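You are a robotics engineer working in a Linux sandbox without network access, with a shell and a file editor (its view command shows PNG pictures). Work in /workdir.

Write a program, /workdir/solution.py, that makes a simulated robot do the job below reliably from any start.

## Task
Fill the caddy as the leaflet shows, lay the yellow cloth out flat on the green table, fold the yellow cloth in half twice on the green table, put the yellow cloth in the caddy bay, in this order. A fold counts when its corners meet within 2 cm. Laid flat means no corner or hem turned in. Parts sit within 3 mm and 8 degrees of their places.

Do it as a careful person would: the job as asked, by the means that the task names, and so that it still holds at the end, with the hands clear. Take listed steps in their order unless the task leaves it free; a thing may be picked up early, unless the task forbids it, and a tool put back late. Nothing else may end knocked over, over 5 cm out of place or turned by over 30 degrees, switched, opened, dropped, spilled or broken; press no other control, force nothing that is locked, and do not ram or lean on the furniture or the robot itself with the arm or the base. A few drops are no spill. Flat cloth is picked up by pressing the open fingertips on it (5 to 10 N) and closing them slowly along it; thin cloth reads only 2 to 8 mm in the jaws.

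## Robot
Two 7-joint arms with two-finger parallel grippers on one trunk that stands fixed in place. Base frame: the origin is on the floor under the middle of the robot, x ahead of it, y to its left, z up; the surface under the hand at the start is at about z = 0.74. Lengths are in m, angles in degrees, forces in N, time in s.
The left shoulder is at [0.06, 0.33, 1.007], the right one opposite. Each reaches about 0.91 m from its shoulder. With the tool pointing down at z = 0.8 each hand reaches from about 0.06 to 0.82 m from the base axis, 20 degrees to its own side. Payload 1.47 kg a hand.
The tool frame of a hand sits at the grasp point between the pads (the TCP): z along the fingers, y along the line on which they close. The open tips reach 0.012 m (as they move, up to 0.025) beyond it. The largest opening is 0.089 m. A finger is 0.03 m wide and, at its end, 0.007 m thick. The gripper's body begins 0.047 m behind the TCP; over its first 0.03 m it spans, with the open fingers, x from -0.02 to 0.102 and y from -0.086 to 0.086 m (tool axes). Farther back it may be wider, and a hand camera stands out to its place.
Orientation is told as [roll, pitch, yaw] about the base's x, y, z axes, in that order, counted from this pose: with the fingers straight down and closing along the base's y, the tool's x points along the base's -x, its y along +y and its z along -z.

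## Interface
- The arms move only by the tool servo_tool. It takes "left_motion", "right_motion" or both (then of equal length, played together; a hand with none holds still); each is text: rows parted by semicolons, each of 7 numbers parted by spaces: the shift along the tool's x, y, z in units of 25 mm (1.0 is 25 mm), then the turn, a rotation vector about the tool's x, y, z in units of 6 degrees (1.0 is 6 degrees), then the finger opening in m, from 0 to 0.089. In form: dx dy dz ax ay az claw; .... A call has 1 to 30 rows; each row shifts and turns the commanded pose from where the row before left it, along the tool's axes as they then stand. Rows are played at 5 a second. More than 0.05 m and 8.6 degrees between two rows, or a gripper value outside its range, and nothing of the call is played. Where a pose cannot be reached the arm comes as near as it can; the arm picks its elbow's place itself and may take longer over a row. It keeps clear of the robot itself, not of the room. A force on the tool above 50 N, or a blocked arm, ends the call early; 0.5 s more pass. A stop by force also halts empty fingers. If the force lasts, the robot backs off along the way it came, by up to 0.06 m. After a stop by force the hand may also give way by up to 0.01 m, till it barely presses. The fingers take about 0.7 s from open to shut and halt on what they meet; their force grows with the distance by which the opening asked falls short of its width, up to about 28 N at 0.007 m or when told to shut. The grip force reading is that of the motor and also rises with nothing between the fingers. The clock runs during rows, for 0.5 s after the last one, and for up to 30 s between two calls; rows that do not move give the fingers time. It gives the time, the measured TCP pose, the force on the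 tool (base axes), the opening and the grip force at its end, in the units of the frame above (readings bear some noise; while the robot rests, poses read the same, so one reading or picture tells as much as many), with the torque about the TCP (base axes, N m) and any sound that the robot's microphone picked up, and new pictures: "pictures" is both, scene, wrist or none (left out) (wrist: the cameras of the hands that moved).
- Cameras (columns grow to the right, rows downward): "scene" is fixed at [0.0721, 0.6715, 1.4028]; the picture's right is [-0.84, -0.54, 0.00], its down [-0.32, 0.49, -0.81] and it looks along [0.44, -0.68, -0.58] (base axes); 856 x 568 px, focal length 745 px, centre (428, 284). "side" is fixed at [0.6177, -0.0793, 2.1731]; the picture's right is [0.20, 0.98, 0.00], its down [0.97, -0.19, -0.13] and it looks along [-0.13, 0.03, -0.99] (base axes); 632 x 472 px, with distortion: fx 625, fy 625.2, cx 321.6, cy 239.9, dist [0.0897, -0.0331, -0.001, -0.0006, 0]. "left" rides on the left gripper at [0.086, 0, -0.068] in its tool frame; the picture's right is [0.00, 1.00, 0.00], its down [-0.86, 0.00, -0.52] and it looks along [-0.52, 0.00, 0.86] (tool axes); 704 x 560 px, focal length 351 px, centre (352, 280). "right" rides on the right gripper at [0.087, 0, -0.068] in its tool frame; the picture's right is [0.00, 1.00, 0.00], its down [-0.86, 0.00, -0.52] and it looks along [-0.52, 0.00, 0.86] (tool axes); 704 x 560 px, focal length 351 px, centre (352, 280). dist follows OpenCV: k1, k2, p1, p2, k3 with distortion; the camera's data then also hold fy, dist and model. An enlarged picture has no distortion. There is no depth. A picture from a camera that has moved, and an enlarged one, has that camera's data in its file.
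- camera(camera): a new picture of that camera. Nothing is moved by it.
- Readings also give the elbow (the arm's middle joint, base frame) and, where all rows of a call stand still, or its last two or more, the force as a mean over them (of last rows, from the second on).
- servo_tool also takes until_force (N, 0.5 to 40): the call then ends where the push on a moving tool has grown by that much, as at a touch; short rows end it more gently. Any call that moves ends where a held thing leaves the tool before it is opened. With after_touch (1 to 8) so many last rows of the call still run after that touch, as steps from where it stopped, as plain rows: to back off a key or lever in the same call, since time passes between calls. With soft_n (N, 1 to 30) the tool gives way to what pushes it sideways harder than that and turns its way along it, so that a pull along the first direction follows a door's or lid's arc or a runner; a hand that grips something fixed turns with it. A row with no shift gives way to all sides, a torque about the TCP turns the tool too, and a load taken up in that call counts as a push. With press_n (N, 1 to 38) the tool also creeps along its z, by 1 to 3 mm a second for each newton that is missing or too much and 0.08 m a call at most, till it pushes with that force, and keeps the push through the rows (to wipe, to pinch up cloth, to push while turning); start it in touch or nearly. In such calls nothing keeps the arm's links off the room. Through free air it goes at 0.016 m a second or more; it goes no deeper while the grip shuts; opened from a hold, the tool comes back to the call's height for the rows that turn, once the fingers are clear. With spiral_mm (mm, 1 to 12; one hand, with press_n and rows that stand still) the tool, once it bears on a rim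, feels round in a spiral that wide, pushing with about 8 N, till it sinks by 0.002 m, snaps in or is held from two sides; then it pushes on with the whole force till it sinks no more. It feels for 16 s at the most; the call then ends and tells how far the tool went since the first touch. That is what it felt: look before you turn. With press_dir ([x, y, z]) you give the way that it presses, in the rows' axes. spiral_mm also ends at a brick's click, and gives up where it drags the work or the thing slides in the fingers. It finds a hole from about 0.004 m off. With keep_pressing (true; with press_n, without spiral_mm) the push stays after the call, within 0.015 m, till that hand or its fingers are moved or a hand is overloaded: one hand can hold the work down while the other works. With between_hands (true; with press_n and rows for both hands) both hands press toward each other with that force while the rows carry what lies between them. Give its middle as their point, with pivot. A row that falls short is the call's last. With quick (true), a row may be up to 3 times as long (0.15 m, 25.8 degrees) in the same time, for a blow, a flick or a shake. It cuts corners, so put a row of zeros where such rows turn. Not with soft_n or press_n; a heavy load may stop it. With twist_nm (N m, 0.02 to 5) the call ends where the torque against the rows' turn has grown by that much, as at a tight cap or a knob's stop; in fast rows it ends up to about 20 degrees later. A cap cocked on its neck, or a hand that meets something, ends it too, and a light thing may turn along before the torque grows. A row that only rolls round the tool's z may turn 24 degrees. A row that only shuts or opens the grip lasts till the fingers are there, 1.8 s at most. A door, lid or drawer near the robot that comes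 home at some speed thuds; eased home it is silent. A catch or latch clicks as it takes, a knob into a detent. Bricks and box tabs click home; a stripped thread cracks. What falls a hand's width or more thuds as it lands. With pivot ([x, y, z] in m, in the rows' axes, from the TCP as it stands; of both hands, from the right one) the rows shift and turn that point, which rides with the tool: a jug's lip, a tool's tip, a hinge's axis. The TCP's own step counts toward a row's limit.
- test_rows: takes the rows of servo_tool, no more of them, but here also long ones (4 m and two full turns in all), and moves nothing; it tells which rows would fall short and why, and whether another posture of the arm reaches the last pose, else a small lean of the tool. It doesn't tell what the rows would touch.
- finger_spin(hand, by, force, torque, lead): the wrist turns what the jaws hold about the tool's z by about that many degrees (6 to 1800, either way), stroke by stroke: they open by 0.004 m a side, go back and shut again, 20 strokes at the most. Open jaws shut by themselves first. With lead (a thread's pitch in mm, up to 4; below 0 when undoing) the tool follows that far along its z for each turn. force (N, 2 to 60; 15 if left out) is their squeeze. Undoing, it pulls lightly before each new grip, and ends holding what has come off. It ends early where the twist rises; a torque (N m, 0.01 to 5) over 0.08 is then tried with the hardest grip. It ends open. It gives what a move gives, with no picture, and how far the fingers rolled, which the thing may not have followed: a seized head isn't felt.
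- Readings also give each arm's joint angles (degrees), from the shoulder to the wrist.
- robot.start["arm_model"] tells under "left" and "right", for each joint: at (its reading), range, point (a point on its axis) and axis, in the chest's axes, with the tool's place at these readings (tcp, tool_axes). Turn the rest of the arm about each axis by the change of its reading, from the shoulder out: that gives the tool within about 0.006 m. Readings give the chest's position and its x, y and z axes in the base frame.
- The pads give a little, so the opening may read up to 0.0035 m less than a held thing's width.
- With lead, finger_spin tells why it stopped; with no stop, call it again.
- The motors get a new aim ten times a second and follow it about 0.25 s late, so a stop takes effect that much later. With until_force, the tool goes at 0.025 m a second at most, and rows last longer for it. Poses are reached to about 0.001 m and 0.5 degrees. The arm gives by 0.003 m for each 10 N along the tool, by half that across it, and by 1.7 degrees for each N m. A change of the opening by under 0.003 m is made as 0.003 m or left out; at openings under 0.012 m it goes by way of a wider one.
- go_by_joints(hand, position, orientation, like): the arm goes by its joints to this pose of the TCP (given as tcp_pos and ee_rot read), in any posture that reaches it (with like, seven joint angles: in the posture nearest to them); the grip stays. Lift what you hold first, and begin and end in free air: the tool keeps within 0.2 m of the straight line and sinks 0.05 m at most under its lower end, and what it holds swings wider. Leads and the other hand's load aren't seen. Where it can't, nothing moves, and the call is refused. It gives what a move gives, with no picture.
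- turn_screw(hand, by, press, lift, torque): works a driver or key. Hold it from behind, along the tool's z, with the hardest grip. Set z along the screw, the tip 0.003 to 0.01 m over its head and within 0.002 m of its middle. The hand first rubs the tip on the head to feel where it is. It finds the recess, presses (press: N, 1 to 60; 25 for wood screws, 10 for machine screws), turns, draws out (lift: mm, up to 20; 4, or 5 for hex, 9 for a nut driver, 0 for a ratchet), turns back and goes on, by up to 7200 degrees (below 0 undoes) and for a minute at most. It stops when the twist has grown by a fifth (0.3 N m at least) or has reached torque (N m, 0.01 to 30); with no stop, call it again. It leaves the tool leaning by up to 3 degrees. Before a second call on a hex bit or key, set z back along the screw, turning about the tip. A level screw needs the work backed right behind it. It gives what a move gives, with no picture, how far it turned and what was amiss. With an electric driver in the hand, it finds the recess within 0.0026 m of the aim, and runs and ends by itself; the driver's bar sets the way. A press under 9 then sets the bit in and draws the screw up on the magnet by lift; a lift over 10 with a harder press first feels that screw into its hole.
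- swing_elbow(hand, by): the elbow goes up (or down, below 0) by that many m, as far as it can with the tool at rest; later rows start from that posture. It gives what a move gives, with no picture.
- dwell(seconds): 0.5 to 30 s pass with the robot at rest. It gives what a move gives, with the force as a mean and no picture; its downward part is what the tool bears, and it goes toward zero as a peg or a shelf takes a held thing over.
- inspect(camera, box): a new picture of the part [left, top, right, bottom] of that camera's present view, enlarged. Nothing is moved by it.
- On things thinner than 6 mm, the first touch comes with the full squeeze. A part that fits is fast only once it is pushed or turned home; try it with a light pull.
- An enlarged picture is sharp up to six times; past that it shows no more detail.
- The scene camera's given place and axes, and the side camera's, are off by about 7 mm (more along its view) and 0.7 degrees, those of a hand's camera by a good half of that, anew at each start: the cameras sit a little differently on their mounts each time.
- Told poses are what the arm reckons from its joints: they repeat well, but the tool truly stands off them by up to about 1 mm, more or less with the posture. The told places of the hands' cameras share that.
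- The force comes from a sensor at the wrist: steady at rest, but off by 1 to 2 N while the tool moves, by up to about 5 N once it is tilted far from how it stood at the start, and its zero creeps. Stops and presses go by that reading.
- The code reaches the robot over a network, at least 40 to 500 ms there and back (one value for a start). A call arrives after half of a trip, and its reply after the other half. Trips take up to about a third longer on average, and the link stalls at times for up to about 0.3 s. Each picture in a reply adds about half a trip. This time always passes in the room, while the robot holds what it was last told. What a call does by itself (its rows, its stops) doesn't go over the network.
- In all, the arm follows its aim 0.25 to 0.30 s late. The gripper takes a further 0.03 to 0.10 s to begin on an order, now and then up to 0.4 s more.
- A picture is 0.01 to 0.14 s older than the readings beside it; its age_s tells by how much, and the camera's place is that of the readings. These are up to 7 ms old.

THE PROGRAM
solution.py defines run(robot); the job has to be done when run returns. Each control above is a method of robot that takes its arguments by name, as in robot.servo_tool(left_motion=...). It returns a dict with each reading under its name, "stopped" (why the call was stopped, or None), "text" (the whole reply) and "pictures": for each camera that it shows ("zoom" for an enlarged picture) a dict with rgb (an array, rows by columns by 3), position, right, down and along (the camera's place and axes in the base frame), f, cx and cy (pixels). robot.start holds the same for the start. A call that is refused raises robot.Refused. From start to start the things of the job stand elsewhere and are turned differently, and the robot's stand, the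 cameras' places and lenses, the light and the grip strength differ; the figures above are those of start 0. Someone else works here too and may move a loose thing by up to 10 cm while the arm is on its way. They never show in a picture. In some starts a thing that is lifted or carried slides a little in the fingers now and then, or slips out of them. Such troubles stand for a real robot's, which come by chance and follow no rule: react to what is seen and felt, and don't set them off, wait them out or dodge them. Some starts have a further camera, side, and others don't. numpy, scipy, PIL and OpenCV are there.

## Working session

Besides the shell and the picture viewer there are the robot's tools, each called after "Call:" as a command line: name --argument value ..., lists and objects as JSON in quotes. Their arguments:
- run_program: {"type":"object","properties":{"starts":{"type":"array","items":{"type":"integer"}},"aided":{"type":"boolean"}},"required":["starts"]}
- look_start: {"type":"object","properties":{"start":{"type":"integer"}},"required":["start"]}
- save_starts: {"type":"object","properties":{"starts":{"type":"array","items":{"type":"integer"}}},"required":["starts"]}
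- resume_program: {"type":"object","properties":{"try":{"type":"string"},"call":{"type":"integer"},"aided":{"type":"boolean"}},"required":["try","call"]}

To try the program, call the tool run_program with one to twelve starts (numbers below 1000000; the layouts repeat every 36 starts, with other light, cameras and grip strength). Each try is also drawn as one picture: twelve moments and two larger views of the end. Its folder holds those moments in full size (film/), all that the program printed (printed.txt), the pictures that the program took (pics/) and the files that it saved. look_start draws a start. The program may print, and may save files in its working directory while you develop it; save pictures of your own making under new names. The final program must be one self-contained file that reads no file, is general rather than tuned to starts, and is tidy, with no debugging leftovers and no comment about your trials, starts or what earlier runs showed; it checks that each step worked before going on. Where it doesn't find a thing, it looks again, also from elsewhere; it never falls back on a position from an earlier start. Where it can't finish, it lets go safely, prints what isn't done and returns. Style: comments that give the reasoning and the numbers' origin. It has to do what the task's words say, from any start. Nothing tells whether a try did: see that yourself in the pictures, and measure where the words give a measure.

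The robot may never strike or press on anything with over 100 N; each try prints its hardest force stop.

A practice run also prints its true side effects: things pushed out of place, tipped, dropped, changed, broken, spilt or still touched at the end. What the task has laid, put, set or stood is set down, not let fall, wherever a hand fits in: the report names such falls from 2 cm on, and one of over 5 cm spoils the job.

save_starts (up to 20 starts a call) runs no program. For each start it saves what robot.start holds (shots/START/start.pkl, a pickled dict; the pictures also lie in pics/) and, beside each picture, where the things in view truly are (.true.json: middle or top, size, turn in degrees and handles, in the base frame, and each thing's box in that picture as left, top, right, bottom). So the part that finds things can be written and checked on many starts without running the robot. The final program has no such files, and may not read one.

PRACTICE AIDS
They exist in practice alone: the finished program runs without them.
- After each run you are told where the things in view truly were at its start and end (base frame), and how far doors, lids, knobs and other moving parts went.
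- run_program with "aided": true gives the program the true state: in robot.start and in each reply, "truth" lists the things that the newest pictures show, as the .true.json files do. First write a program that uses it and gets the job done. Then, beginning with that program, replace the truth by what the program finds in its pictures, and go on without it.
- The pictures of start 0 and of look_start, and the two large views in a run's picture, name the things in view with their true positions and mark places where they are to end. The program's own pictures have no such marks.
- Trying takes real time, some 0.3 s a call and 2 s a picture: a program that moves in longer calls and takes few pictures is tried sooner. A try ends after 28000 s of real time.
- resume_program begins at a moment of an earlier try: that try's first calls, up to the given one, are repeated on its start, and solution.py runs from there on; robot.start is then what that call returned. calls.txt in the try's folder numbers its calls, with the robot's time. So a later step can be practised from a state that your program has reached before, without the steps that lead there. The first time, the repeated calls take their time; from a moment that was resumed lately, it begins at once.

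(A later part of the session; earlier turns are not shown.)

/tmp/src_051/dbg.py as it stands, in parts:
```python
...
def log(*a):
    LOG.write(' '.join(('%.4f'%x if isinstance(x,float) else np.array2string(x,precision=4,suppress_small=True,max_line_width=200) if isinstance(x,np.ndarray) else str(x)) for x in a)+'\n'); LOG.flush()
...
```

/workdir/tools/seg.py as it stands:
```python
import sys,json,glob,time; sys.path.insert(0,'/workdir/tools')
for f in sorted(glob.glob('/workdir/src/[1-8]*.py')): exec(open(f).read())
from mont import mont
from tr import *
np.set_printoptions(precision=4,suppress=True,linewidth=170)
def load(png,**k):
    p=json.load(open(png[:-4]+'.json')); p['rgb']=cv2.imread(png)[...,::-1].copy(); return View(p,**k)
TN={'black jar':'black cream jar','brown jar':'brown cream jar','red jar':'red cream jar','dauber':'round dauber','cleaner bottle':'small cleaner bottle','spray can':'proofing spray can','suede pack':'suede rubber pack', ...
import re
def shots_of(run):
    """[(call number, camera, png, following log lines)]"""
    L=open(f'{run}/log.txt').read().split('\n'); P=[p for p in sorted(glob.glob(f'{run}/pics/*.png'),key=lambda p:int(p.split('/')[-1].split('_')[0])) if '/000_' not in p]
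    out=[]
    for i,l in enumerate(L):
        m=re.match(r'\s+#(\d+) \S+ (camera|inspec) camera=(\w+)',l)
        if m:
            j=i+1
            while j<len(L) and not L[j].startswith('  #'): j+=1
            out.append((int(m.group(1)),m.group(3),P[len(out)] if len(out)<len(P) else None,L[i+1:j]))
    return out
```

```bash
cd /workdir && cat src/85_fold.py src/88_job.py; cat src/dbg.py; cat tools/build.sh; cat exp7.py
```

```text
# ---------------------------------------------------------------- folding it and putting it away

TABLE_LENGTH = 1.285


def corners_from(outline, direction):
    """The outline's four corners, anticlockwise; the first two end the side that faces this way."""
    corners = outline.quad()[0]
    return np.roll(corners, -np.argmax((corners + np.roll(corners, -1, 0)) @ direction), 0)


def plan_first_fold(bench, outline):
    """Both hands take the cloth up along its middle line, so that the halves hang side by side
    with their corners together. Set down on the table, the lower half would tuck its corners
    under; so it is lowered in front of the table and drawn over the edge, which strokes them
    open. Gives the pinches, the poses for them, and the way."""
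    near_left, near_right, far_right, far_left = corners_from(outline, towards(180))
    right, left = (near_right + far_right) / 2, (near_left + far_left) / 2
    along = unit(left - right)
    # The layer that goes round the outside of the second fold falls 9 mm short. A line that is
    # 0.7 degrees askew shifts this layer by 3.5 mm, which shares that out between its two ends.
    inward = 0.02 * along - 0.0015 * left_of(along)
    pinches = {"right": Pinch(right + inward, left_of(along), 0.036), "left": Pinch(left - inward, left_of(along), 0.036)}
    poses = {"right": pinches["right"].pose(bench, "right", -90), "left": pinches["left"].pose(bench, "left", 270)}
    half, turn = np.linalg.norm(pinches["left"].xy - pinches["right"].xy) / 2, wrap(90 - heading(along))
    # A half hangs 0.13 m below the fingertips. The strip is to end abreast of the caddy.
    way = [{hand: holding(bench, hand, pinches[hand].xy, 0.155, pose.yaw, pose.lean) for hand, pose in poses.items()}]
    y = bench.caddy.xy[1] + 0.34
    for ahead, height in ((-0.025, 0.16), (-0.025, 0.095), (0.03, 0.075), (0.09, 0.04), (0.145, 0.015), (0.2, 0.006)):
        # Near the robot the fingers point back at it, which keeps the wrists from its shoulders.
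        lean = (-np.clip(350 * (0.335 - bench.front - ahead), 0, 40), 0)
        way.append({hand: holding(bench, hand, (bench.front + ahead, y + side * half), height, poses[hand].yaw + turn, lean)
                    for hand, side in (("right", -1), ("left", 1))})
    if min(arms_apart(bench, station) for station in [poses] + way) < 0.01:
        raise Trouble("the arms would meet")
    return pinches, poses, way


def can_fold(bench, outline):
    try:
        return bool(plan_first_fold(bench, outline))
    except Trouble:
        return False


def first_fold(bench, outline):
    """Makes the first fold; gives the middle of the strip, whose open side is the near one."""
    rig, (pinches, poses, way) = bench.rig, plan_first_fold(bench, outline)
    show(outline,'carry',pinches.values()) #D
    hover(bench, pinches, poses)
    if not outline.agrees_with(rig.look("left"), pinches["left"].xy):
        raise Trouble("the cloth is not where it was")
    take_hold(bench, pinches, poses, 0.002)
    for part in (way[:2], way[2:]):
        rig.check(rig.go(as_ways(part), speed=0.1, settle=1))
        check_grip(rig, pinches)
    release(rig, list(pinches), towards(0))
    return (way[-1]["left"].p + way[-1]["right"].p)[:2] / 2 - (0.055, 0)


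def tipped(xy, height, tilt, slant, opening=0.0, facing=0.0):
    """The left hand with its near fingertip so high above this place. The jaws close in the
    upright plane that faces this way; the fingers point ahead by the tilt and to the left by the slant."""
    ahead, (cos, sin) = towards(facing), towards(tilt)
    fingers = towards(slant) @ np.array([lifted(sin * ahead, -cos), lifted(left_of(ahead), 0)])
    lean = unit(fingers[:2]) * np.degrees(np.arccos(-fingers[2]))
    pose = Pose((0, 0), 0, 270 + facing + wrap(heading(lean_matrix(lean).T @ lifted(cos * ahead, sin)) - facing), lean)
    tip = pose.world((0, -opening / 2, tip_reach(opening)))
    return pose.shifted(lifted(xy, TABLE + height + 0.015 * abs(pose.axes[2, 0])) - tip)


def ease(bench, pose, opening):
    """By how many degrees the left arm stays clear of a folded elbow and of a straight wrist at
    this pose; below 0 where it can't stand so."""
    joints = bench.posture("left", pose)
    if joints is None or bench.clearance(pose.world(hand_points(opening))) < 0.004:
        return -90
    # The hand's back has to stay 0.17 m from the axis of its own arm's foot.
    back = np.linalg.norm((pose.world((0, 0, -0.22)) - SHOULDER["left"])[:2])
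    return min(166 - joints[3], 88 - abs(joints[4]), joints[5] - 15, 300 * (back - 0.17))


class Scoop:
    """Several layers can't be pinched off the table without shifting them. So the folded cloth is
    slid part way over the table's front edge and taken by its faces: the near finger comes up
    from below, while the far one stays 14 mm or more above the table."""

    def __init__(self, bench, outline, cornerwise):
        """It takes the strip by its right end, or the square by its far left corner. The edge
        lies so near the shoulder that the arm needs a place far to the left, and a slant. A
        corner can be taken with flatter fingers, as they may point along the edge; that bends
        it less, which would shift its layers."""
        def merit(option):
            y, self.slant = option
            poses = [self.pose((bench.front - 0.04, y), height, self.opening) for height in (0.035, -self.dip)]
            return min(10, *(ease(bench, pose, self.opening) for pose in poses)) - 0.3 * abs(self.slant - slants[0]) - y

        self.bench, self.outline, self.edge, self.cornerwise = bench, outline, bench.front, cornerwise
        self.side, self.layers = (90, 4) if cornerwise else (-90, 2)
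        self.length = np.linalg.norm(((-1, 0, 1, 0) if cornerwise else (-0.5, -0.5, 0.5, 0.5)) @ corners_from(outline, towards(self.side)))
        self.tilt, self.facing, slants = (55, -48, (0,)) if cornerwise else (30, 0, (-15, -20, -25, -30, -35))
        # Such overhangs are enough to grip and still stand out stiffly. A square lies with its
        # diagonal turned towards the fingers, as far as its side stays on the table.
        self.overhang, self.lie = (0.037, -25) if cornerwise else (0.0195, 0)
        # So far below the table the near pad passes under the drooping overhang.
        self.dip, self.opening = (0.036, 0.062) if cornerwise else (0.027, 0.083)
        self.left_end = bench.right_end + TABLE_LENGTH
        self.y, self.slant = max(product(np.arange(self.left_end - 0.08, bench.caddy.xy[1] + 0.3, -0.02), slants), key=merit)

    def pose(self, xy, height, opening):
        return tipped(xy, height, self.tilt, self.slant, opening, self.facing)

    def look(self, middle):
        """The table's edge is taken from the picture that shows the cloth, so that its errors cancel."""
        self.outline = look_at_cloth(self.bench, middle, 0.23 + 0.65 * self.length, TABLE + 0.003)
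        show(self.outline,'over') #D
        view, corner = self.outline.view, (self.bench.front - 0.03, self.outline.middle[1] - 0.15)
        green = view.from_above(view.masks["table"].astype(np.float32), corner, (0.06, 0.3), TABLE)
        plain = (green[:15].max(0) < 0.5) & (green[-15:].min(0) > 0.5)
        if plain.sum() > 20:
            self.edge = corner[0] + 0.001 * (len(green) - 0.5 - np.median(green[:, plain].sum(0)))
        log('   EDGE',self.edge-self.bench.front,plain.sum()) #D

    def slide(self):
        """Slides the cloth as a whole under both fingertips till it overhangs the edge; gives its
        near and far ends there. The overhang droops out of sight, so it is reckoned from the far end."""
        bench, rig = self.bench, self.bench.rig
        park(bench, "right")
        for _ in range(6):
            a, b, c, d = corners_from(self.outline, towards(self.side))
            far, inward = (c, unit(unit(c - b) + unit(c - d))) if self.cornerwise else ((c + d) / 2, unit(c + d - a - b))
            middle, turn = far - self.length / 2 * inward, wrap(self.lie - heading(inward))
            goal = (self.edge - self.overhang, self.y) + self.length / 2 * towards(self.lie)
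            log('   SLIDE',middle-goal,turn,self.length,self.y) #D
            if abs(turn) < 4 and np.all(np.abs(middle - goal) < (0.005 if self.cornerwise else 0.003, 0.015)):
                return far - self.length * inward, far
            pinch = Pinch(middle, inward, 0.08)
            pose = pinch.pose(bench, "left", 210 - turn / 2)
            hover(bench, {"left": pinch}, {"left": pose})
            if not self.outline.agrees_with(rig.look("left"), (a + d) / 2):
                self.look(middle)
                continue
            rig.check(rig.go({"left": pose.shifted((0, 0, 0.02))}))
            press_down(rig, "left", pose, pinch.opening)
            # It is turned where all of it stays on the table.
            radius = np.linalg.norm(c - middle) + 0.005
            stops = [(self.edge + radius, min(goal[1], self.left_end - radius))] * int(abs(turn) > 20) + [goal]
            way = [Pose(xy, rig.pose("left").p[2], pose.yaw + turn) for xy in stops]
            rig.check(rig.go({"left": way}, speed=0.06, settle=1, **{**pressing(pose), "press_n": 5}))
            rig.go({"left": rig.pose("left").shifted((0, 0, 0.05))})
            self.side += turn
            self.look(goal)
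        raise Trouble("the cloth did not slide to the edge")

    def course(self, near):
        """Places, heights and openings for the near fingertip: down clear of the overhang, on
        under it, and up, so that the pad carries the cloth round the edge while the jaws narrow."""
        if self.cornerwise:
            under = np.array([self.edge - 0.016, near[1] - 0.016])
            clear, rise = under - 0.04 * towards(self.facing), ((0, -0.012, 0.034), (0, -0.002, 0.014))
        else:
            # The strip's open side is the limper one, so the hand takes it 10 mm nearer to that.
            under = np.array([self.edge - 0.011, near[1] + 0.01])
            clear, rise = under - (0.024, 0), ((0.004, 0, 0.057), (0.008, 0.005, 0.047), (0.008, 0.006, 0.014))
        return ([(clear, 0.035, self.opening), (clear, -self.dip, self.opening), (under, -self.dip, self.opening)]
                + [(under + (on, 0), height, opening) for on, height, opening in rise])

    def take(self):
        """Gives the place of the grip, and the near and far ends that the cloth had before it."""
        bench, rig = self.bench, self.bench.rig
        for _ in range(3):
            near, far = self.slide()
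            if self.cornerwise:
                check_caddy(bench)
                park(bench, "right")
            course = self.course(near)
            stations = [(self.pose(*station), station[2]) for station in course]
            bench.travel("left", *stations[0])
            watch(bench,'before','left') #D
            for part in (stations[1:2], stations[2:3], stations[3:]):
                rig.check(rig.glide("left", part))
                if not rig.is_at("left", part[-1][0], 0.004):
                    raise Trouble("the hand fell short")
            rig.fingers(["left"], [0.0])
            print('w%.1f'%(1000*rig.width('left')),end=' '); watch(bench,'shut','left') #D
            # A layer reads 1.1 to 1.3 mm in the jaws; one that stands crosswise in them, 6 mm more.
            surplus = rig.width("left") - 0.0011 * self.layers
            if -0.0005 < surplus < 0.003:
                return course[-1][0], near, far
            rig.fingers(["left"], [0.014] * 2)
            rig.check(rig.glide("left", stations[-2::-1]))
            self.overhang -= 0.0035 * np.sign(surplus)
            self.look((near + far) / 2)
        raise Trouble("the cloth's layers were not all caught")

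    def holding(self, xy, height, tilt, slant, facing=0.0):
        """The pose nearest to this tilt and slant at which the arm is at ease; at the very end of
        its reach, up to 0.03 m short of the place."""
        changes = sorted(product(range(-50, 46, 5), (0, 5, -5, 10, -10, -15)), key=lambda change: abs(change[0]) + 2 * abs(change[1]))
        for short, (more, aside) in product(np.arange(0, 0.031, 0.005), changes):
            pose = tipped(xy - short * towards(azimuth("left", xy)), height, tilt + more, slant + aside, 0.0, facing)
            if stretch_of("left", pose) < ARM - 0.012 and ease(self.bench, pose, 0.03) > 0:
                return pose
        raise Trouble("a place for the cloth is out of reach")

    def carry(self, way):
        rig = self.bench.rig
        rig.check(rig.go({"left": way}, speed=0.1, settle=1))
        check_grip(rig, ["left"])


def second_fold(bench, outline):
    """Two hands don't fit side by side on the strip, but it is stiff enough to be turned over by
    one end. Gives the middle of the square, whose open corner is the far left one."""
    scoop = Scoop(bench, outline, False)
    first, near, far = scoop.take()
    # From here the held end falls about 7 mm beyond the other; on the way into the bay it draws back by 10.
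    last = far + (near[0] - scoop.edge + 0.0015, 0.01)
    # The arch stays inside the half circle that the free 0.13 m of cloth allow.
    arch = ((0.04, 0.032, 28), (0.15, 0.071, 22), (0.5, 0.099, 3), (0.8, 0.066, -13), (0.97, 0.02, -15), (1, 0.012, -15))
    scoop.carry([scoop.holding(first + t * (last - first), height, tilt, scoop.slant) for t, height, tilt in arch])
    watch(bench,'laid','left') #D
    release(bench.rig, ["left"], towards(0))
    return far - (SIDE / 4, 0)


def into_bay(bench, outline):
    """Takes the square by its open corner, so that its own corners stay together, and draws it
    into the bay with that corner leading: the near wall strokes flat what trails behind.
    Gives its middle; the open corner is the far right one."""
    rig, scoop = bench.rig, Scoop(bench, outline, True)
    under = scoop.take()[0]
    # In a bay that is far away it goes to the left end.
    aside = np.clip(np.linalg.norm(bench.caddy.xy - SHOULDER["left"][:2]) - 0.74, 0, 0.03)
    middle, ahead = bench.caddy.world(BAY_MIDDLE + (0.008, 0.005 + aside)), bench.caddy.angle - 45
    skew = scoop.lie - scoop.facing

    def holding_it(xy, height, tilt, diagonal, hung):
        """The grip is askew to the diagonal. As far as the cloth hangs, a slant makes up for
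        that, since a side corner that stands out flops over."""
        return scoop.holding(xy, height, tilt, -hung * skew, diagonal - (1 - hung) * skew)

    # It hangs 0.18 m below the fingertips, and the held corner falls 0.04 m beyond them. Lower
    # than 0.03 m, the fingers would bend that corner so sharply that it stayed curled.
    free, outside = under + 0.13 * towards(scoop.lie), middle - 0.18 * towards(ahead)
    way = [holding_it(under + t * (free - under), height, tilt, scoop.lie, hung)
           for t, height, tilt, hung in ((0.1, 0.04, 35, 0.3), (0.4, 0.11, 15, 0.7), (1, 0.2, 5, 1))]
    way += [holding_it(free + t * (outside - free), 0.215, 0, scoop.lie + t * (ahead - 180 - scoop.lie), 1) for t in (0.25, 0.5, 0.75)]
< truncated 52 characters > height, tilt, ahead - 180, hung) for on, height, tilt, hung in
            ((-0.18, 0.2, 0, 1), (-0.11, 0.188, 0, 1), (-0.05, 0.15, 5, 0.8), (0, 0.1, 10, 0.5), (0.03, 0.058, 15, 0.25),
             (0.04, 0.046, 20, 0.15), (0.049, 0.036, 20, 0.1))]
    for part in (way[:3], way[3:7], way[7:-1]):
        scoop.carry(part)
        watch(bench,'way','left') #D
    rig.go({"left": way[-1]}, speed=0.025, until_force=4)
    rig.fingers(["left"], [0.016] * 3)
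    for on, up in ((0.008, 0.003), (0, 0.05)):
        rig.go({"left": rig.commanded("left").shifted(lifted(on * towards(ahead - skew), up))}, grip=0.034, speed=0.05, settle=1)
    return middle


def hand_for(bench, xy):
    """The left hand if it reaches this place upright (0.69 m), or as well as the right one.
    The other hand makes room."""
    far = {hand: np.linalg.norm(xy - shoulder[:2]) for hand, shoulder in SHOULDER.items()}
    hand, other = ("left", "right") if far["left"] < max(0.69, far["right"]) else ("right", "left")
    park(bench, other)
    return hand


class OpenCorner:
    """The corner of the folded square that points this way, at which the cloth's own corners should meet."""

    def __init__(self, bench, outline, direction):
        corners = outline.quad()[0]
        corners = np.roll(corners, -np.argmax(corners @ direction), 0)
        self.bench, self.outline, self.xy = bench, outline, corners[0]
        self.back, self.aside = sorted((unit(other - self.xy) for other in corners[[1, 3]]), key=lambda leg: abs(leg[1]))

    def upper_shortfall(self):
        """How far inside the corner's sides the upper layers end. Their hems show as lines that are
        3 percent darker than the cloth round them, and longer than any speck of grain (12 mm)."""
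        back, aside = np.mgrid[0:0.075:0.0005, 0:0.075:0.0005]
        places = lifted(self.xy + back[..., None] * self.back + aside[..., None] * self.aside, self.outline.z)
        view = self.outline.view
        light = np.log1p(map_coordinates(view.rgb[..., :2].sum(2, float), view.pixel(places).T[::-1], order=1).T)
        depth = np.minimum(back, aside)
        dark = (cv2.GaussianBlur(light, (0, 0), 5) - cv2.GaussianBlur(light, (0, 0), 1.4) > 0.03) & (depth > 0.005)
        _, labels, boxes, _ = cv2.connectedComponentsWithStats(dark.astype(np.uint8))
        hems = dark & (boxes[labels, 2:4].max(2) > 24)
        return np.percentile(depth[hems], 95) if hems.any() else 0.0

    def touch(self, hand, pose):
        """Presses the shut fingertips (14 by 30 mm) down at this pose; gives their height."""
        rig, above = self.bench.rig, pose.shifted((0, 0, 0.034))
        if rig.is_at(hand, above, 0.1):
            rig.check(rig.go({hand: [above, pose.shifted((0, 0, 0.022))]}, grip=0.0, speed=0.12))
        else:
            self.bench.travel(hand, above, 0.0)
        press_down(rig, hand, pose, 0.0)
        height = rig.pose(hand).p[2]
        log('   TOUCH',1000*(height-pose.p[2]),float(rig.force(hand)[2]),pose.lean) #D
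        rig.go({hand: rig.pose(hand).at(above.p[2])}, speed=0.12)
        return height

    def lacking_layers(self):
        """Lower layers that end short are hidden. They are missed by touch: the corner's last
        14 mm each way are then thinner than the cloth is farther in."""
        hand, room = hand_for(self.bench, self.xy), self.bench.caddy.in_bay(self.xy)
        overhang = 0.016 if room < -0.03 else min(room - 0.009, 0.016)      # less in the bay
        # Turned by 10 degrees, so that the last joint stays clear of its end.
        probe = Pinch(self.xy + (0.015 - overhang) * self.back + 0.007 * self.aside, turned(self.aside, -10 * (hand == "right")), 0.0)
        try:
            pose = probe.pose(self.bench, hand, mid_yaw(hand, self.xy))
        except Trouble:
            return 0.0      # where no hand fits in, the look has to do
        return (self.touch(hand, pose.shifted(lifted(0.05 * (self.back + self.aside), 0))) - self.touch(hand, pose)) / LAYER

    def meets(self):
        """With a stack that is up to 10 mm high, 16 mm along the table keep the corners within 2 cm."""
        short,lack=self.upper_shortfall(),self.lacking_layers(); print('M%.0f t%.1f'%(1000*short,1.3*lack),end=' '); log('   LACK',1.3*lack,short); return short<0.016 and lack<0.5 #D
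        return self.upper_shortfall() < 0.016 and self.lacking_layers() < 0.5


def look_at_fold(bench, near, length):
    """The outline of the folded cloth, which must be a rectangle of this length and half the
    cloth's width. Layers that lie 20 mm apart would make it 10 mm wider."""
    floor = BAY_FLOOR if bench.caddy.in_bay(near) > 0 else TABLE
    outline = look_at_cloth(bench, near, 0.24 + 0.55 * length, floor + 0.005, hand_for(bench, near - (0.05, 0)))
    corners = corners_from(outline, towards(0))
    excess = np.linalg.norm(corners - np.roll(corners, -1, 0), axis=1) - (length, SIDE / 2, length, SIDE / 2)
    gaps(outline,'F1' if length>0.2 else 'F2' if floor==TABLE else 'BAY'); show(outline,'fold' if floor==TABLE else 'bay') #D
    outline.neat = outline.whole and outline.quad()[1] < 0.014 and np.abs(excess).max() < 0.012
    return outline


# ---------------------------------------------------------------- the job

# Seconds on the robot's clock. Once round, the whole job takes about 1000 of them.
LAST_ROUND, GIVE_UP = 2100, 2900


def fold_and_stow(bench):
    """Lays the cloth flat, folds it twice and puts it in the bay. A fold that turns out badly is
    shaken out and made anew while there is time. Gives what is amiss at the end."""
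    rig, folded_at = bench.rig, None

    def insist(good, flaw):
        if not good:
            flaws.append(flaw)
            if rig.now["clock"] < LAST_ROUND:
                raise Trouble(flaw)

    for _ in range(12):
        flaws = []
        try:
            outline, folded_at = lay_flat(bench, lambda flat: can_fold(bench, flat), folded_at, GIVE_UP), []
            outline = look_at_fold(bench, first_fold(bench, outline), SIDE)
            folded_at = corners_from(outline, towards(180))[:2]
            insist(outline.neat, "the corners of the first fold do not meet")
            outline = look_at_fold(bench, second_fold(bench, outline), SIDE / 2)
            corner = OpenCorner(bench, outline, (1, 1))
            folded_at = [corner.xy]
            insist(outline.neat and corner.meets(), "the corners of the second fold do not meet")
            outline = look_at_fold(bench, into_bay(bench, outline), SIDE / 2)
            corner = OpenCorner(bench, outline, (1, -1))
            folded_at = [corner.xy]
            insist(bench.caddy.in_bay(outline.points).min() > -0.008, "the cloth is not wholly in the bay")
            insist(outline.neat and corner.meets(), "the cloth's corners have come apart in the bay")
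            return flaws
        except Trouble as trouble:
            log('TROUBLE',str(trouble)); print('!!',str(trouble)[-30:],end=' ') #D
            put_down(bench)
            flaws = ["the cloth is not folded and in the bay: %s" % trouble]
    return flaws


def do_job(bench):
    for _ in range(3):
        try:
            get_bearings(bench)
            break
        except Trouble as trouble:
            problem = trouble
            log('TROUBLE',str(trouble)); print('!!',str(trouble)[-30:],end=' ') #D
    else:
        return ["nothing was moved: %s" % problem]
    flaws = fill_caddy(bench)
    print('filled %.0f'%SPY.clock,end=' ') #D
    flaws += fold_and_stow(bench)
    for hand in SHOULDER:
        try:
            park(bench, hand)
        except Trouble:
            bench.rig.go({hand: bench.rig.pose(hand).shifted((0, 0, 0.05))})
    return flaws


def run(robot):
    flaws = do_job(Bench(Rig(robot)))
    for flaw in flaws:
        print("Not done:", flaw)
    if not flaws:
        print("The caddy is filled, and the cloth lies folded in its bay.")

# ---- debugging layer
import os, json
LOG=open('log.txt','w')
def log(*a):
    LOG.write(' '.join(('%.4f'%x if isinstance(x,float) else np.array2string(x,precision=4,suppress_small=True,max_line_width=200) if isinstance(x,np.ndarray) else str(x)) for x in a)+'\n'); LOG.flush()
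class Spy:
    def __init__(s,robot): s.r=robot; s.start=robot.start; s.Refused=robot.Refused; s.n=0; s.truth={}; s.clock=0; s.limit=1e9; s.take(robot.start)
    def take(s,r):
        for t in r.get('truth',[]): s.truth[t['name']]=t
        s.clock=r.get('clock',s.clock)
    def __getattr__(s,name):
        f=getattr(s.r,name)
        def g(**k):
            if s.clock>s.limit: raise TimeoutError()
            r=f(**k); s.n+=1; s.take(r)
            hs=[h for h in('left','right') if h+'_motion' in k or k.get('hand')==h]
            o=' '.join('%s=%s'%(a,b) for a,b in k.items() if not a.endswith('_motion'))
            if name!='test_rows':
                log('  #%d %.1f %s %s'%(s.n,s.clock,name[:6],o),*['%s n%d p%s r%s F%s w%.4f g%.0f j7=%.0f e%s'%(h[0],k.get(h+'_motion','').count(';')+1,r[h+'_tcp_pos'],r[h+'_ee_rot'],r[h+'_contact_force'],r[h+'_grip_width'],r[h+'_grasp_force'],r[h+'_joint angles'][6],np.round(r[h+'_elbow'],2)) for h in hs if h+'_tcp_pos' in r],*(['STOP',r['stopped']] if r.get('stopped') else []),
                    *[l for l in r['text'].split('\n') if ('short' in l or 'sound' in l or 'heard' in l) and name=='servo_tool'])
            return r
        return g
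SPY=None
def cloth_truth():
    c=SPY.truth.get('yellow cloth') if SPY else None
    return (np.array(c['own_corners']),c['lies_open']) if c else (None,None)
NS=[0]
def save(name,img):
    NS[0]+=1; cv2.imwrite('d%02d_%s.jpg'%(NS[0],name),np.ascontiguousarray(img[...,::-1]))
TN={'black jar':'black cream jar','brown jar':'brown cream jar','red jar':'red cream jar','dauber':'round dauber','cleaner bottle':'small cleaner bottle','spray can':'proofing spray can','suede pack':'suede rubber pack','lace pack':'lace pack'}
def err(name,p):
    t=SPY.truth.get(TN[name])
    if not t: return '%.4f,%.4f'%tuple(p.xy)
    return '(%.1f,%.1f%s)'%(*(1000*(p.xy-t['centre'][:2])),',%.1f'%wrap(p.angle+90-t['yaw'],180) if PARTS[name].box else '')
def inhand(name,grasp,bench):
    t=SPY.truth.get(TN[name])
    if not t: return ''
    ps=bench.rig.pose('right'); s=Spot(t['centre'],0,t['centre'][2]-PARTS[name].height/2)
    return 'off%s tilt%s yaw%s'%(np.round(1000*(ps.p-grasp.pose(s,ps.yaw).p),1),t.get('tilt'),t['yaw'])
def show(o,name,pinches=(),marks=()):
    c=SPY.truth['wooden caddy']['centre'][:2]+np.array([-0.25,0.06]) if name[:3]!='bay' else SPY.truth['wooden caddy']['centre'][:2]+np.array([-0.25,-0.3])
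    im=np.clip(o.view.from_above(o.view.image,c,(0.48,0.62),o.z)*1.3,0,255).astype(np.uint8); px=lambda q:tuple(int(v) for v in((np.array(q[:2])-c)*1000)[::-1])
    for v in o.vertices: cv2.circle(im,px(v.xy),3,(0,0,255),-1); cv2.putText(im,'%.0f'%(v.clean*10),px(v.xy-0.02*v.inward),0,0.7,(0,0,255),2)
    tc,op=cloth_truth()
    if tc is not None:
        for q in tc: cv2.circle(im,px(q),7,(255,0,0),2)
        cv2.putText(im,'%.2f A%.4f'%(op,o.area),(5,470),0,0.9,(255,255,255),2)
    for m,col in zip(pinches,((255,0,255),(0,255,255))):
        u=m.across; v=left_of(u)
        for sg in(-1,1): cv2.line(im,px(m.xy+sg*u*m.opening/2-v*0.015),px(m.xy+sg*u*m.opening/2+v*0.015),col,3)
    save(name,im)
def cloth_bench(robot):
    """bench for cloth-only experiments"""
    rig=Rig(robot); bench=Bench(rig)
    for n in PARTS: t=SPY.truth[TN[n]]; bench.spots[n]=Spot(t['centre'],t['yaw']-90); bench.trust[n]=1
    views=search_caddy(bench)[1:]; bench.leaflet=find_leaflet(views,bench.caddy)
    C=np.array(SPY.truth['wooden caddy']['centre'][:2]); bench.front=C[0]-0.210; bench.right_end=C[1]-0.505
    park(bench,'right'); views=calibrate(bench,'left'); bench.leaflet=find_leaflet(views,bench.caddy) or bench.leaflet
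    bench.stowed=set(PARTS); bench.spots={}
    return bench
def gaps(o,tag):
    TAG[0]=tag
    import pickle; NS[0]+=1; v=o.view
    pickle.dump(dict(rgb=v.rgb,origin=v.origin,axes=v.axes,lens=v.lens,points=o.points,z=o.z,quad=o.quad()[0],truth=cloth_truth()[0],tag=tag),open('t%02d_%s.pkl'%(NS[0],tag),'wb'))
    q,st=o.quad(); c=cloth_truth()[0]; iu=np.triu_indices(4,1)
    d=np.linalg.norm(c[:,None]-c,axis=2)[iu]; d2=np.linalg.norm(c[:,None,:2]-c[:,:2],axis=2)[iu]; k=np.argsort(d); k=k[:2] if tag=='F1' else k[-1:]
    log('STATE',tag,o.area,st,o.whole,np.linalg.norm(q-np.roll(q,1,0),axis=1),'3d',d[k],'2d',d2[k],c.round(3).tolist()); print(tag,'/'.join('%.0f'%(1000*x) for x in d[k]),'(%.0f)'%(1000*d2[k].max()),end=' ')
def runno(): return int(os.path.basename(os.getcwd()).split('_')[0]) if os.path.basename(os.getcwd())[:3].isdigit() else -1
def snap(bench,tag,at,half=110):
    """zoomed scene picture round a place + truth"""
    r=bench.rig.robot
    if not hasattr(snap,'v'): snap.v=View(r.camera(camera='scene')['pictures']['scene'])
    u,v=snap.v.pixel(np.array(at)); H,W=snap.v.rgb.shape[:2]; u=np.clip(u,half*1.29,W-half*1.29); v=np.clip(v,half,H-half)
    p=r.inspect(camera='scene',box=[int(u-half*1.29),int(v-half),int(u+half*1.29),int(v+half)])['pictures']
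    save(tag,np.clip(list(p.values())[0]['rgb']*1.4,0,255).astype(np.uint8))
def observer(bench,cam,target):
    """right hand so that its camera stands at cam and looks at target"""
    d=unit(np.array(target)-cam); az=heading(d); off=np.degrees(np.arccos(-d[2]))
    p=Pose((0,0),0,az if az<0 else az-360,(off-31.2)*towards(az)); p=p.shifted(np.array(cam)-p.world(CAMERA))
    return p
def watch(bench,tag,hand='right'):
    v=bench.rig.look(hand); save(tag,v.rgb[::-1,::-1] if v.axes[2,1]>0 else v.rgb); log('  C',tag,G(cloth_truth()[0]),cloth_truth()[0].round(3).tolist(),'w',bench.rig.width('left'))
def G(c): iu=np.triu_indices(4,1); return '%.0f(%.0f)'%(1000*np.linalg.norm(c[:,None]-c,axis=2)[iu].max(),1000*np.linalg.norm(c[:,None,:2]-c[:,:2],axis=2)[iu].max())
TAG=['']
def keep(view,k):
    import pickle; NS[0]+=1
    pickle.dump(dict(rgb=view.rgb,origin=view.origin,axes=view.axes,lens=view.lens,xy=k.xy,back=k.back,aside=k.aside,truth=cloth_truth()[0],tag=TAG[0],hand=k.hand),open('k%02d_%s.pkl'%(NS[0],TAG[0]),'wb'))
ZOOM=False
def zoom(rig,tag,hand='left'):
    rig=getattr(rig,'rig',rig); p=rig.robot.inspect(camera=hand,box=[212,215,492,430])['pictures']; save(tag+'_'+hand[0],list(p.values())[0]['rgb']); log('  C',tag,cloth_truth()[0].round(3).tolist(),'w',rig.width(hand))
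def state(o,tag=''):
    log('STATE',o.area,cloth_truth()[1],o.whole,o.quad()[1],o.is_flat(),tag,cloth_truth()[0].round(3).tolist()); print(tag+'%.0f'%(100*cloth_truth()[1]),end=' ')
#!/bin/bash
cd /workdir; cat src/[1-8]*.py src/dbg.py src/layouts.py $1 > solution.py; python3 -c "import ast;ast.parse(open('solution.py').read())"

def run(robot):
    global SPY
    SPY=robot=Spy(robot); SPY.limit=1150
    try:
        bench=Bench(Rig(robot))
        print(do_job(bench),'DONE %.0f'%SPY.clock)
    except TimeoutError: print('time')
```

```bash
cd /workdir && cat /tmp/curl2.py; python3 /tmp/curl2.py 2>&1 | tail -70; ls runs | cut -d_ -f1 | uniq -c | tail -14; nproc
```

```text
import glob,re,numpy as np
rows=[]
def area(c): return np.cross(c[2,:2]-c[0,:2],c[3,:2]-c[1,:2])
for lg in sorted(glob.glob('runs/04*/log.txt')+glob.glob('runs/05[01]*/log.txt')):
    prev=None; laid=None; steps={}
    for l in open(lg):
        if l.startswith('   PRESS'): w=l.split(); steps[w[1]]=float(w[2])
        if l.startswith('   LAID'):
            w=eval(l[8:l.index(']')+1]); le=[np.array(eval(x)) for x in re.findall(r'array\((\[[^]]*\])\)',l)]
            laid=dict(w=w,lean=le[::-1] if 0 else le,before=prev,steps=dict(steps),first=None)
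        if l.startswith('STATE') and '[[' in l:
            c=np.array(eval(l[l.index('[['):]))
            if laid and laid['first'] is None: laid['first']=c
            if ' i [[' in l and laid:
                m=c.mean(0); idx={n:int(np.argmax((c-m)[:,:2]@d)) for n,d in dict(A=(-1,-1),B=(1,-1),C=(-1,1),D=(1,1)).items()}
                b=laid['before']; flip=area(b)*area(c)<0; rel=abs(area(b))/2/0.087
                for k,(n,h) in enumerate((('D','left'),('B','right'))):
                    rows.append((n,lg[5:-8],1000*(c[idx[n],2]-.741),1000*(laid['first'][idx[n],2]-.741),flip,rel,1000*laid['w'][k],laid['lean'][k][0],laid['steps'].get(h,-1)))
                laid=None
            prev=c
for n in 'BD':
  for flip in (0,1):
    for hem in (0,1):
        r=[x for x in rows if x[0]==n and x[4]==flip and (x[8]>0)==hem]
        print(n,'flip',flip,'hem',hem,len(r),'mean %.1f'%np.mean([x[2] for x in r] or [0]),' '.join('%.0f(w%.1f,l%.0f)'%(x[2],x[6],x[7]) for x in sorted(r,key=lambda x:x[6])))
/tmp/curl2.py:3: DeprecationWarning: Arrays of 2-dimensional vectors are deprecated. Use arrays of 3-dimensional vectors instead. (deprecated in NumPy 2.0)
  def area(c): return np.cross(c[2,:2]-c[0,:2],c[3,:2]-c[1,:2])
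B flip 0 hem 0 1 mean 2.0 2(w2.9,l21)
B flip 0 hem 1 4 mean 0.0 0(w2.7,l43) 0(w2.8,l18) 0(w2.8,l0) 0(w2.8,l18)
B flip 1 hem 0 7 mean 7.9 4(w2.0,l28) 1(w2.1,l3) 5(w2.5,l23) 27(w2.6,l20) 15(w2.7,l31) 3(w2.7,l20) 0(w4.0,l20)
B flip 1 hem 1 49 mean 5.9 2(w1.5,l18) 0(w1.9,l15) 0(w1.9,l23) 0(w1.9,l10) 1(w1.9,l23) 0(w2.0,l-0) 0(w2.0,l12) 0(w2.0,l23) 10(w2.1,l43) 8(w2.1,l17) 0(w2.1,l17) 0(w2.1,l6) 5(w2.3,l39) 0(w2.3,l23) 6(w2.4,l18) 0(w2.4,l18) 6(w2.4,l23) 14(w2.4,l37) 9(w2.4,l23) 1(w2.4,l-0) 11(w2.5,l9) 11(w2.5,l11) 10(w2.5,l15) 11(w2.5,l-0) 9(w2.7,l10) 12(w2.7,l10) 10(w2.7,l0) 0(w2.7,l10) 12(w2.7,l-0) 10(w2.7,l38) 10(w2.7,l21) 0(w2.8,l15) 10(w2.8,l20) 15(w2.8,l11) 7(w2.8,l16) 8(w2.8,l16) 13(w2.8,l11) 5(w2.8,l20) 4(w2.9,l5) 1(w2.9,l6) 4(w2.9,l5) 7(w2.9,l3) 15(w2.9,l11) 13(w2.9,l39) 0(w3.1,l23) 6(w3.2,l23) 0(w3.2,l21) 7(w3.2,l10) 6(w3.6,l11)
D flip 0 hem 0 0 mean 0.0 
D flip 0 hem 1 5 mean 2.8 0(w2.7,l0) 7(w2.8,l-0) 0(w2.8,l-0) 3(w2.8,l0) 4(w2.9,l0)
D flip 1 hem 0 14 mean 8.9 10(w1.9,l-0) 6(w2.0,l0) 0(w2.0,l0) 19(w2.3,l0) 0(w2.5,l-0) 8(w2.5,l-0) 24(w2.7,l-0) 0(w2.7,l-0) 19(w2.8,l11) 0(w2.9,l-0) 18(w3.2,l-0) 19(w3.5,l0) 0(w3.7,l-0) 2(w4.2,l0)
D flip 1 hem 1 42 mean 7.1 0(w1.9,l-0) 0(w1.9,l0) 2(w1.9,l8) 0(w2.0,l8) 3(w2.0,l7) 1(w2.0,l0) 10(w2.1,l-0) 1(w2.1,l-0) 0(w2.3,l-0) 10(w2.3,l-0) 8(w2.3,l-0) 11(w2.4,l0) 12(w2.5,l-0) 10(w2.5,l-0) 8(w2.7,l-0) 10(w2.7,l-0) 5(w2.7,l0) 8(w2.7,l0) 4(w2.7,l-0) 8(w2.7,l0) 12(w2.8,l0) 2(w2.8,l-0) 7(w2.8,l-0) 10(w2.8,l-0) 9(w2.8,l-0) 11(w2.8,l0) 9(w2.8,l-0) 1(w2.8,l0) 0(w2.8,l-0) 10(w2.9,l-0) 8(w2.9,l-0) 8(w3.1,l0) 10(w3.2,l0) 10(w3.2,l-0) 12(w3.2,l-0) 16(w3.2,l0) 10(w3.2,l0) 4(w6.7,l-0) 3(w7.3,l-0) 24(w8.1,l-0) 9(w8.4,l7) 4(w11.6,l0)
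      1 039
      1 040
      1 041
      1 042
      1 043
      1 044
      1 045
      1 046
      1 047
     12 048
     12 049
     12 050
     12 051
     12 052
2
```

```bash
cd /workdir && cat > /tmp/curl3.py <<'E'
import glob,re,numpy as np
def area(c): a,b=c[2,:2]-c[0,:2],c[3,:2]-c[1,:2]; return a[0]*b[1]-a[1]*b[0]
allr=[]
for lg in sorted(glob.glob('runs/0[345]*/log.txt')):
    prev=None; laid=None; hist=[]
    for l in open(lg):
        if l.startswith('   LAID'): laid=dict(before=prev)
        if l.startswith('STATE') and '[[' in l and l.split()[1][0]=='0':
            c=np.array(eval(l[l.index('[['):])); op=float(l.split()[2])
            if laid and laid['before'] is not None:
                b=laid['before']; m=c.mean(0); idx={n:int(np.argmax((c-m)[:,:2]@d)) for n,d in dict(A=(-1,-1),B=(1,-1),C=(-1,1),D=(1,1)).items()}
                flip=area(b)*area(c)<0
                if abs(area(b))/2/0.087>0.8 and abs(area(c))/2/0.087>0.9:
                    allr.append((flip,lg[5:-8],abs(area(b))/2/0.087,abs(area(c))/2/0.087,[(int(1000*(b[idx[n],2]-.741)),int(1000*(c[idx[n],2]-.741))) for n in 'BDAC'],np.linalg.norm(b[idx['B'],:2]-c[idx['B'],:2]).round(2)))
                laid=None
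            prev=c
for r in sorted(allr,key=lambda r:r[0]): print('flip' if r[0] else 'same',r[1],'%.2f>%.2f'%r[2:4],r[4],r[5])
E
python3 /tmp/curl3.py | head -90
```

```text
same 049_start20 0.93>0.93 [(0, 0), (12, 11), (7, 9), (0, 0)] 0.05
same 049_start20 0.95>0.92 [(3, 0), (1, 0), (7, 9), (0, 0)] 0.06
same 052_start37 0.94>0.98 [(6, 0), (1, 0), (0, 0), (7, 9)] 0.12
same 052_start60 0.86>0.94 [(0, 2), (7, 0), (0, 0), (11, 8)] 0.06
same 052_start69 0.94>0.96 [(1, 11), (0, 0), (0, 0), (10, 10)] 0.04
flip 030_start19 0.87>0.97 [(3, 0), (2, 12), (0, 7), (0, 6)] 0.26
flip 030_start3 0.94>0.91 [(3, 8), (0, 15), (0, 10), (8, 0)] 0.21
flip 030_start31 0.85>0.96 [(0, 14), (5, 1), (5, 0), (0, 11)] 0.23
flip 035_start30 0.95>0.98 [(13, 4), (0, 13), (0, 0), (23, 0)] 0.33
flip 035_start8 0.86>0.90 [(0, 18), (0, 15), (13, 0), (16, 0)] 0.28
flip 048_start25 0.95>0.98 [(0, 13), (5, 0), (18, 0), (13, 0)] 0.28
flip 049_start1 0.91>0.99 [(12, 0), (17, 0), (0, 12), (8, 1)] 0.27
flip 049_start14 0.97>0.97 [(0, 9), (0, 14), (4, 0), (0, 9)] 0.21
flip 049_start29 0.88>0.94 [(0, 11), (2, 6), (27, 0), (9, 0)] 0.22
flip 049_start31 0.90>0.95 [(14, 0), (0, 14), (13, 0), (11, 0)] 0.2
flip 049_start6 0.94>0.90 [(0, 13), (0, 15), (0, 11), (0, 6)] 0.24
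flip 050_start32 0.94>0.93 [(7, 3), (0, 16), (16, 0), (10, 0)] 0.21
flip 051_start65 0.92>0.95 [(7, 1), (0, 15), (20, 0), (10, 0)] 0.23
flip 051_start68 0.87>0.93 [(0, 16), (0, 17), (0, 12), (13, 7)] 0.31
flip 052_start39 0.91>0.97 [(3, 13), (2, 12), (9, 0), (9, 0)] 0.25
flip 052_start58 0.91>0.95 [(6, 4), (4, 11), (20, 8), (10, 0)] 0.33
flip 052_start58 0.95>0.93 [(10, 6), (8, 14), (5, 0), (15, 0)] 0.45
flip 052_start58 0.95>0.91 [(0, 17), (0, 14), (6, 14), (8, 0)] 0.3
flip 052_start65 0.90>0.94 [(0, 13), (0, 14), (0, 4), (12, 0)] 0.23
flip 052_start68 0.85>0.95 [(4, 14), (9, 0), (1, 12), (9, -1)] 0.22
```

```bash
cd /workdir && cat > /tmp/curl4.py <<'E'
import glob,re,numpy as np
iu=np.triu_indices(4,1)
for lg in sorted(glob.glob('runs/04[89]*/log.txt')+glob.glob('runs/05*/log.txt')):
    row=''
    for l in open(lg):
        if l.startswith('STATE') and '[[' in l:
            c=np.array(eval(l[l.index('[['):])); w=l.split()
            if ' i [[' in l:
                m=c.mean(0); idx={n:int(np.argmax((c-m)[:,:2]@d)) for n,d in dict(A=(-1,-1),B=(1,-1),C=(-1,1),D=(1,1)).items()}
                if 'F2' in row: print(row)
                row=lg[5:-8].replace('_start','/').ljust(7)+' BACD '+' '.join('%2.0f'%(1000*(c[idx[n],2]-.741)) for n in 'BACD')
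            elif w[1] in('F2','BAY') and row:
                d3=1000*np.linalg.norm(c[:,None]-c,axis=2)[iu].max(); d2=1000*np.linalg.norm(c[:,None,:2]-c[:,:2],axis=2)[iu].max()
                row+=' | %s %2.0f(%2.0f) z '%(w[1],d3,d2)+' '.join('%2.0f'%(1000*(c[idx[n],2]-(.741 if w[1]=='F2' else .747))) for n in 'BACD')
        if l.startswith('   LACK') and row: row+=' M%.0f'%(1000*float(l.split()[2]))
    if 'F2' in row: print(row)
E
python3 /tmp/curl4.py; ls tools; cat src/layouts.py | cut -c1-300
```

```text
build.sh
cl.py
f2an.py
fake.py
final.sh
flaws.py
gapan.py
gather.py
grid.py
kview.py
last.sh
mont.py
names.py
resume.py
rows.py
see.sh
seg.py
tab.py
tr.py
tview.py
LAYOUTS=[[0.624, -0.269], [0.573, -0.269], [0.367, -0.265], [0.785, -0.209], [0.709, -0.33], [0.695, -0.332], [0.418, -0.271], [0.753, -0.417], [0.507, -0.466], [0.748, -0.237], [0.67, -0.421], [0.655, -0.211], [0.804, -0.425], [0.675, -0.354], [0.661, -0.271], [0.695, -0.181], [0.62, -0.311], [0.50

def layout():
    c=np.array(SPY.truth['black cream jar']['centre'][:2]); return int(np.argmin(np.linalg.norm(np.array(LAYOUTS)-c,axis=1)))Traceback (most recent call last):
  File "/tmp/curl4.py", line 15, in <module>
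    if l.startswith('   LACK') and row: row+=' M%.0f'%(1000*float(l.split()[2]))
                                                            ~~~~~^^^^^^^^^^^^^^
ValueError: could not convert string to float: '[0.4869'
```

```bash
cd /workdir && sed -i "s/row+=' M%.0f'%(1000\*float(l.split()\[2\]))/row+=' M%.0f'%(1000*float(l.split()[-1].strip(']')))/" /tmp/curl4.py && python3 /tmp/curl4.py; cat tools/fake.py; cat exp6.py
```

```text
048/0   BACD 11  0  0 12 M461 M169 | F2 14(13) z  5  2  9  0 M650 | F2 15(14) z  4  2  8  0 | BAY 13(11) z  5  4 10  3 M-126 | BAY 13(11) z  5  4  9  2
048/14  BACD  0  0  0  7 M476 M183 | F2 11( 9) z  1  0  8  0 M644 | F2 11(10) z  1  0  7  0 | BAY 16(13) z  2  0 11  2 M-73 | BAY 15(13) z  1  0  9  2
048/14  BACD  2  4  0 10 M484 M188 | F2 34(34) z  0  0  5  1
048/16  BACD  4 16  0  0 M507 M211 | F2  9( 9) z  5  2  8  7 M658 | F2  8( 8) z  3  1  6  5
048/25  BACD  9  0  0  0 M327 M31 | F2 16(15) z  1  0  5  3 M609 | F2 16(15) z  1  0  5  3 | BAY  6( 5) z  6  5 10  9 M-224 | BAY  6( 5) z  4  2  7  6
048/25  BACD 12  5  1  0 M329 M34 | F2 22(22) z  3  0  9  3 M610 | F2 23(23) z  3  0  7  2 | BAY 20(17) z 15  7 19 23 M-232 | BAY 17(17) z  8  1 13 10
048/29  BACD  0  2  0 19 M296 M3 | F2  9( 5) z  1  0  8  0 M558 | F2  8( 6) z  1  0  6  0 | BAY 60(51) z  0  0 32  3 M-291 | BAY 67(63) z  0  0 22  3
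# kinematic stand-in for planning checks
exec(open('/workdir/tools/seg.py').read())
def err(*a): pass
def log(*a): pass
class R:
    class Refused(Exception): pass
    def __init__(s,st): s.start=st
class FakeRig(Rig):
    def __init__(s,st):
        s.W={h:WIDE for h in SHOULDER}; Rig.__init__(s,R(st)); s.P={h:Rig.pose(s,h) for h in SHOULDER}; s.n=0; s.W={h:WIDE for h in SHOULDER}
    def pose(s,h): return s.P[h]
    def width(s,h): return s.W[h]
    def commanded(s,h): return s.P[h]
    def swing(s,h,p,j): s.P[h]=p; s.now[h+'_joint angles']=j; s.n+=1
    def go(s,ways,grip=None,**k):
        for h,w in ways.items():
            s.P[h]=w[-1] if isinstance(w,list) else w
            if grip is not None: s.W[h]=s.asked[h]=grip
    def look(s,h): return None
def bench_of(s):
    T=truth(s); C=np.array(T['wooden caddy']['centre'][:2]); b=Bench(FakeRig(start(s))); b.caddy=Caddy(C,0); b.front=C[0]-0.210; b.right_end=C[1]-0.505
    b.leaflet=find_leaflet([load(f'/workdir/shots/{s}/pics/000_{c}.png') for c in('right','scene')],b.caddy)
    for n in PARTS: t=T[TN[n]]; b.spots[n]=Spot(t['centre'],t['yaw']-90)
    return b

def run(robot):
    global SPY
    SPY=robot=Spy(robot); SPY.limit=720
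    try:
        bench=cloth_bench(robot)
        print(fold_and_stow(bench),'DONE %.0f'%SPY.clock)
        look_at_fold(bench,bench.caddy.world(BAY_MIDDLE),SIDE/2)
    except TimeoutError: print('time')Traceback (most recent call last):
  File "/tmp/curl4.py", line 15, in <module>
    if l.startswith('   LACK') and row: row+=' M%.0f'%(1000*float(l.split()[-1].strip(']')))
                                                            ~~~~~^^^^^^^^^^^^^^^^^^^^^^^^^^
ValueError: could not convert string to float: ''
```

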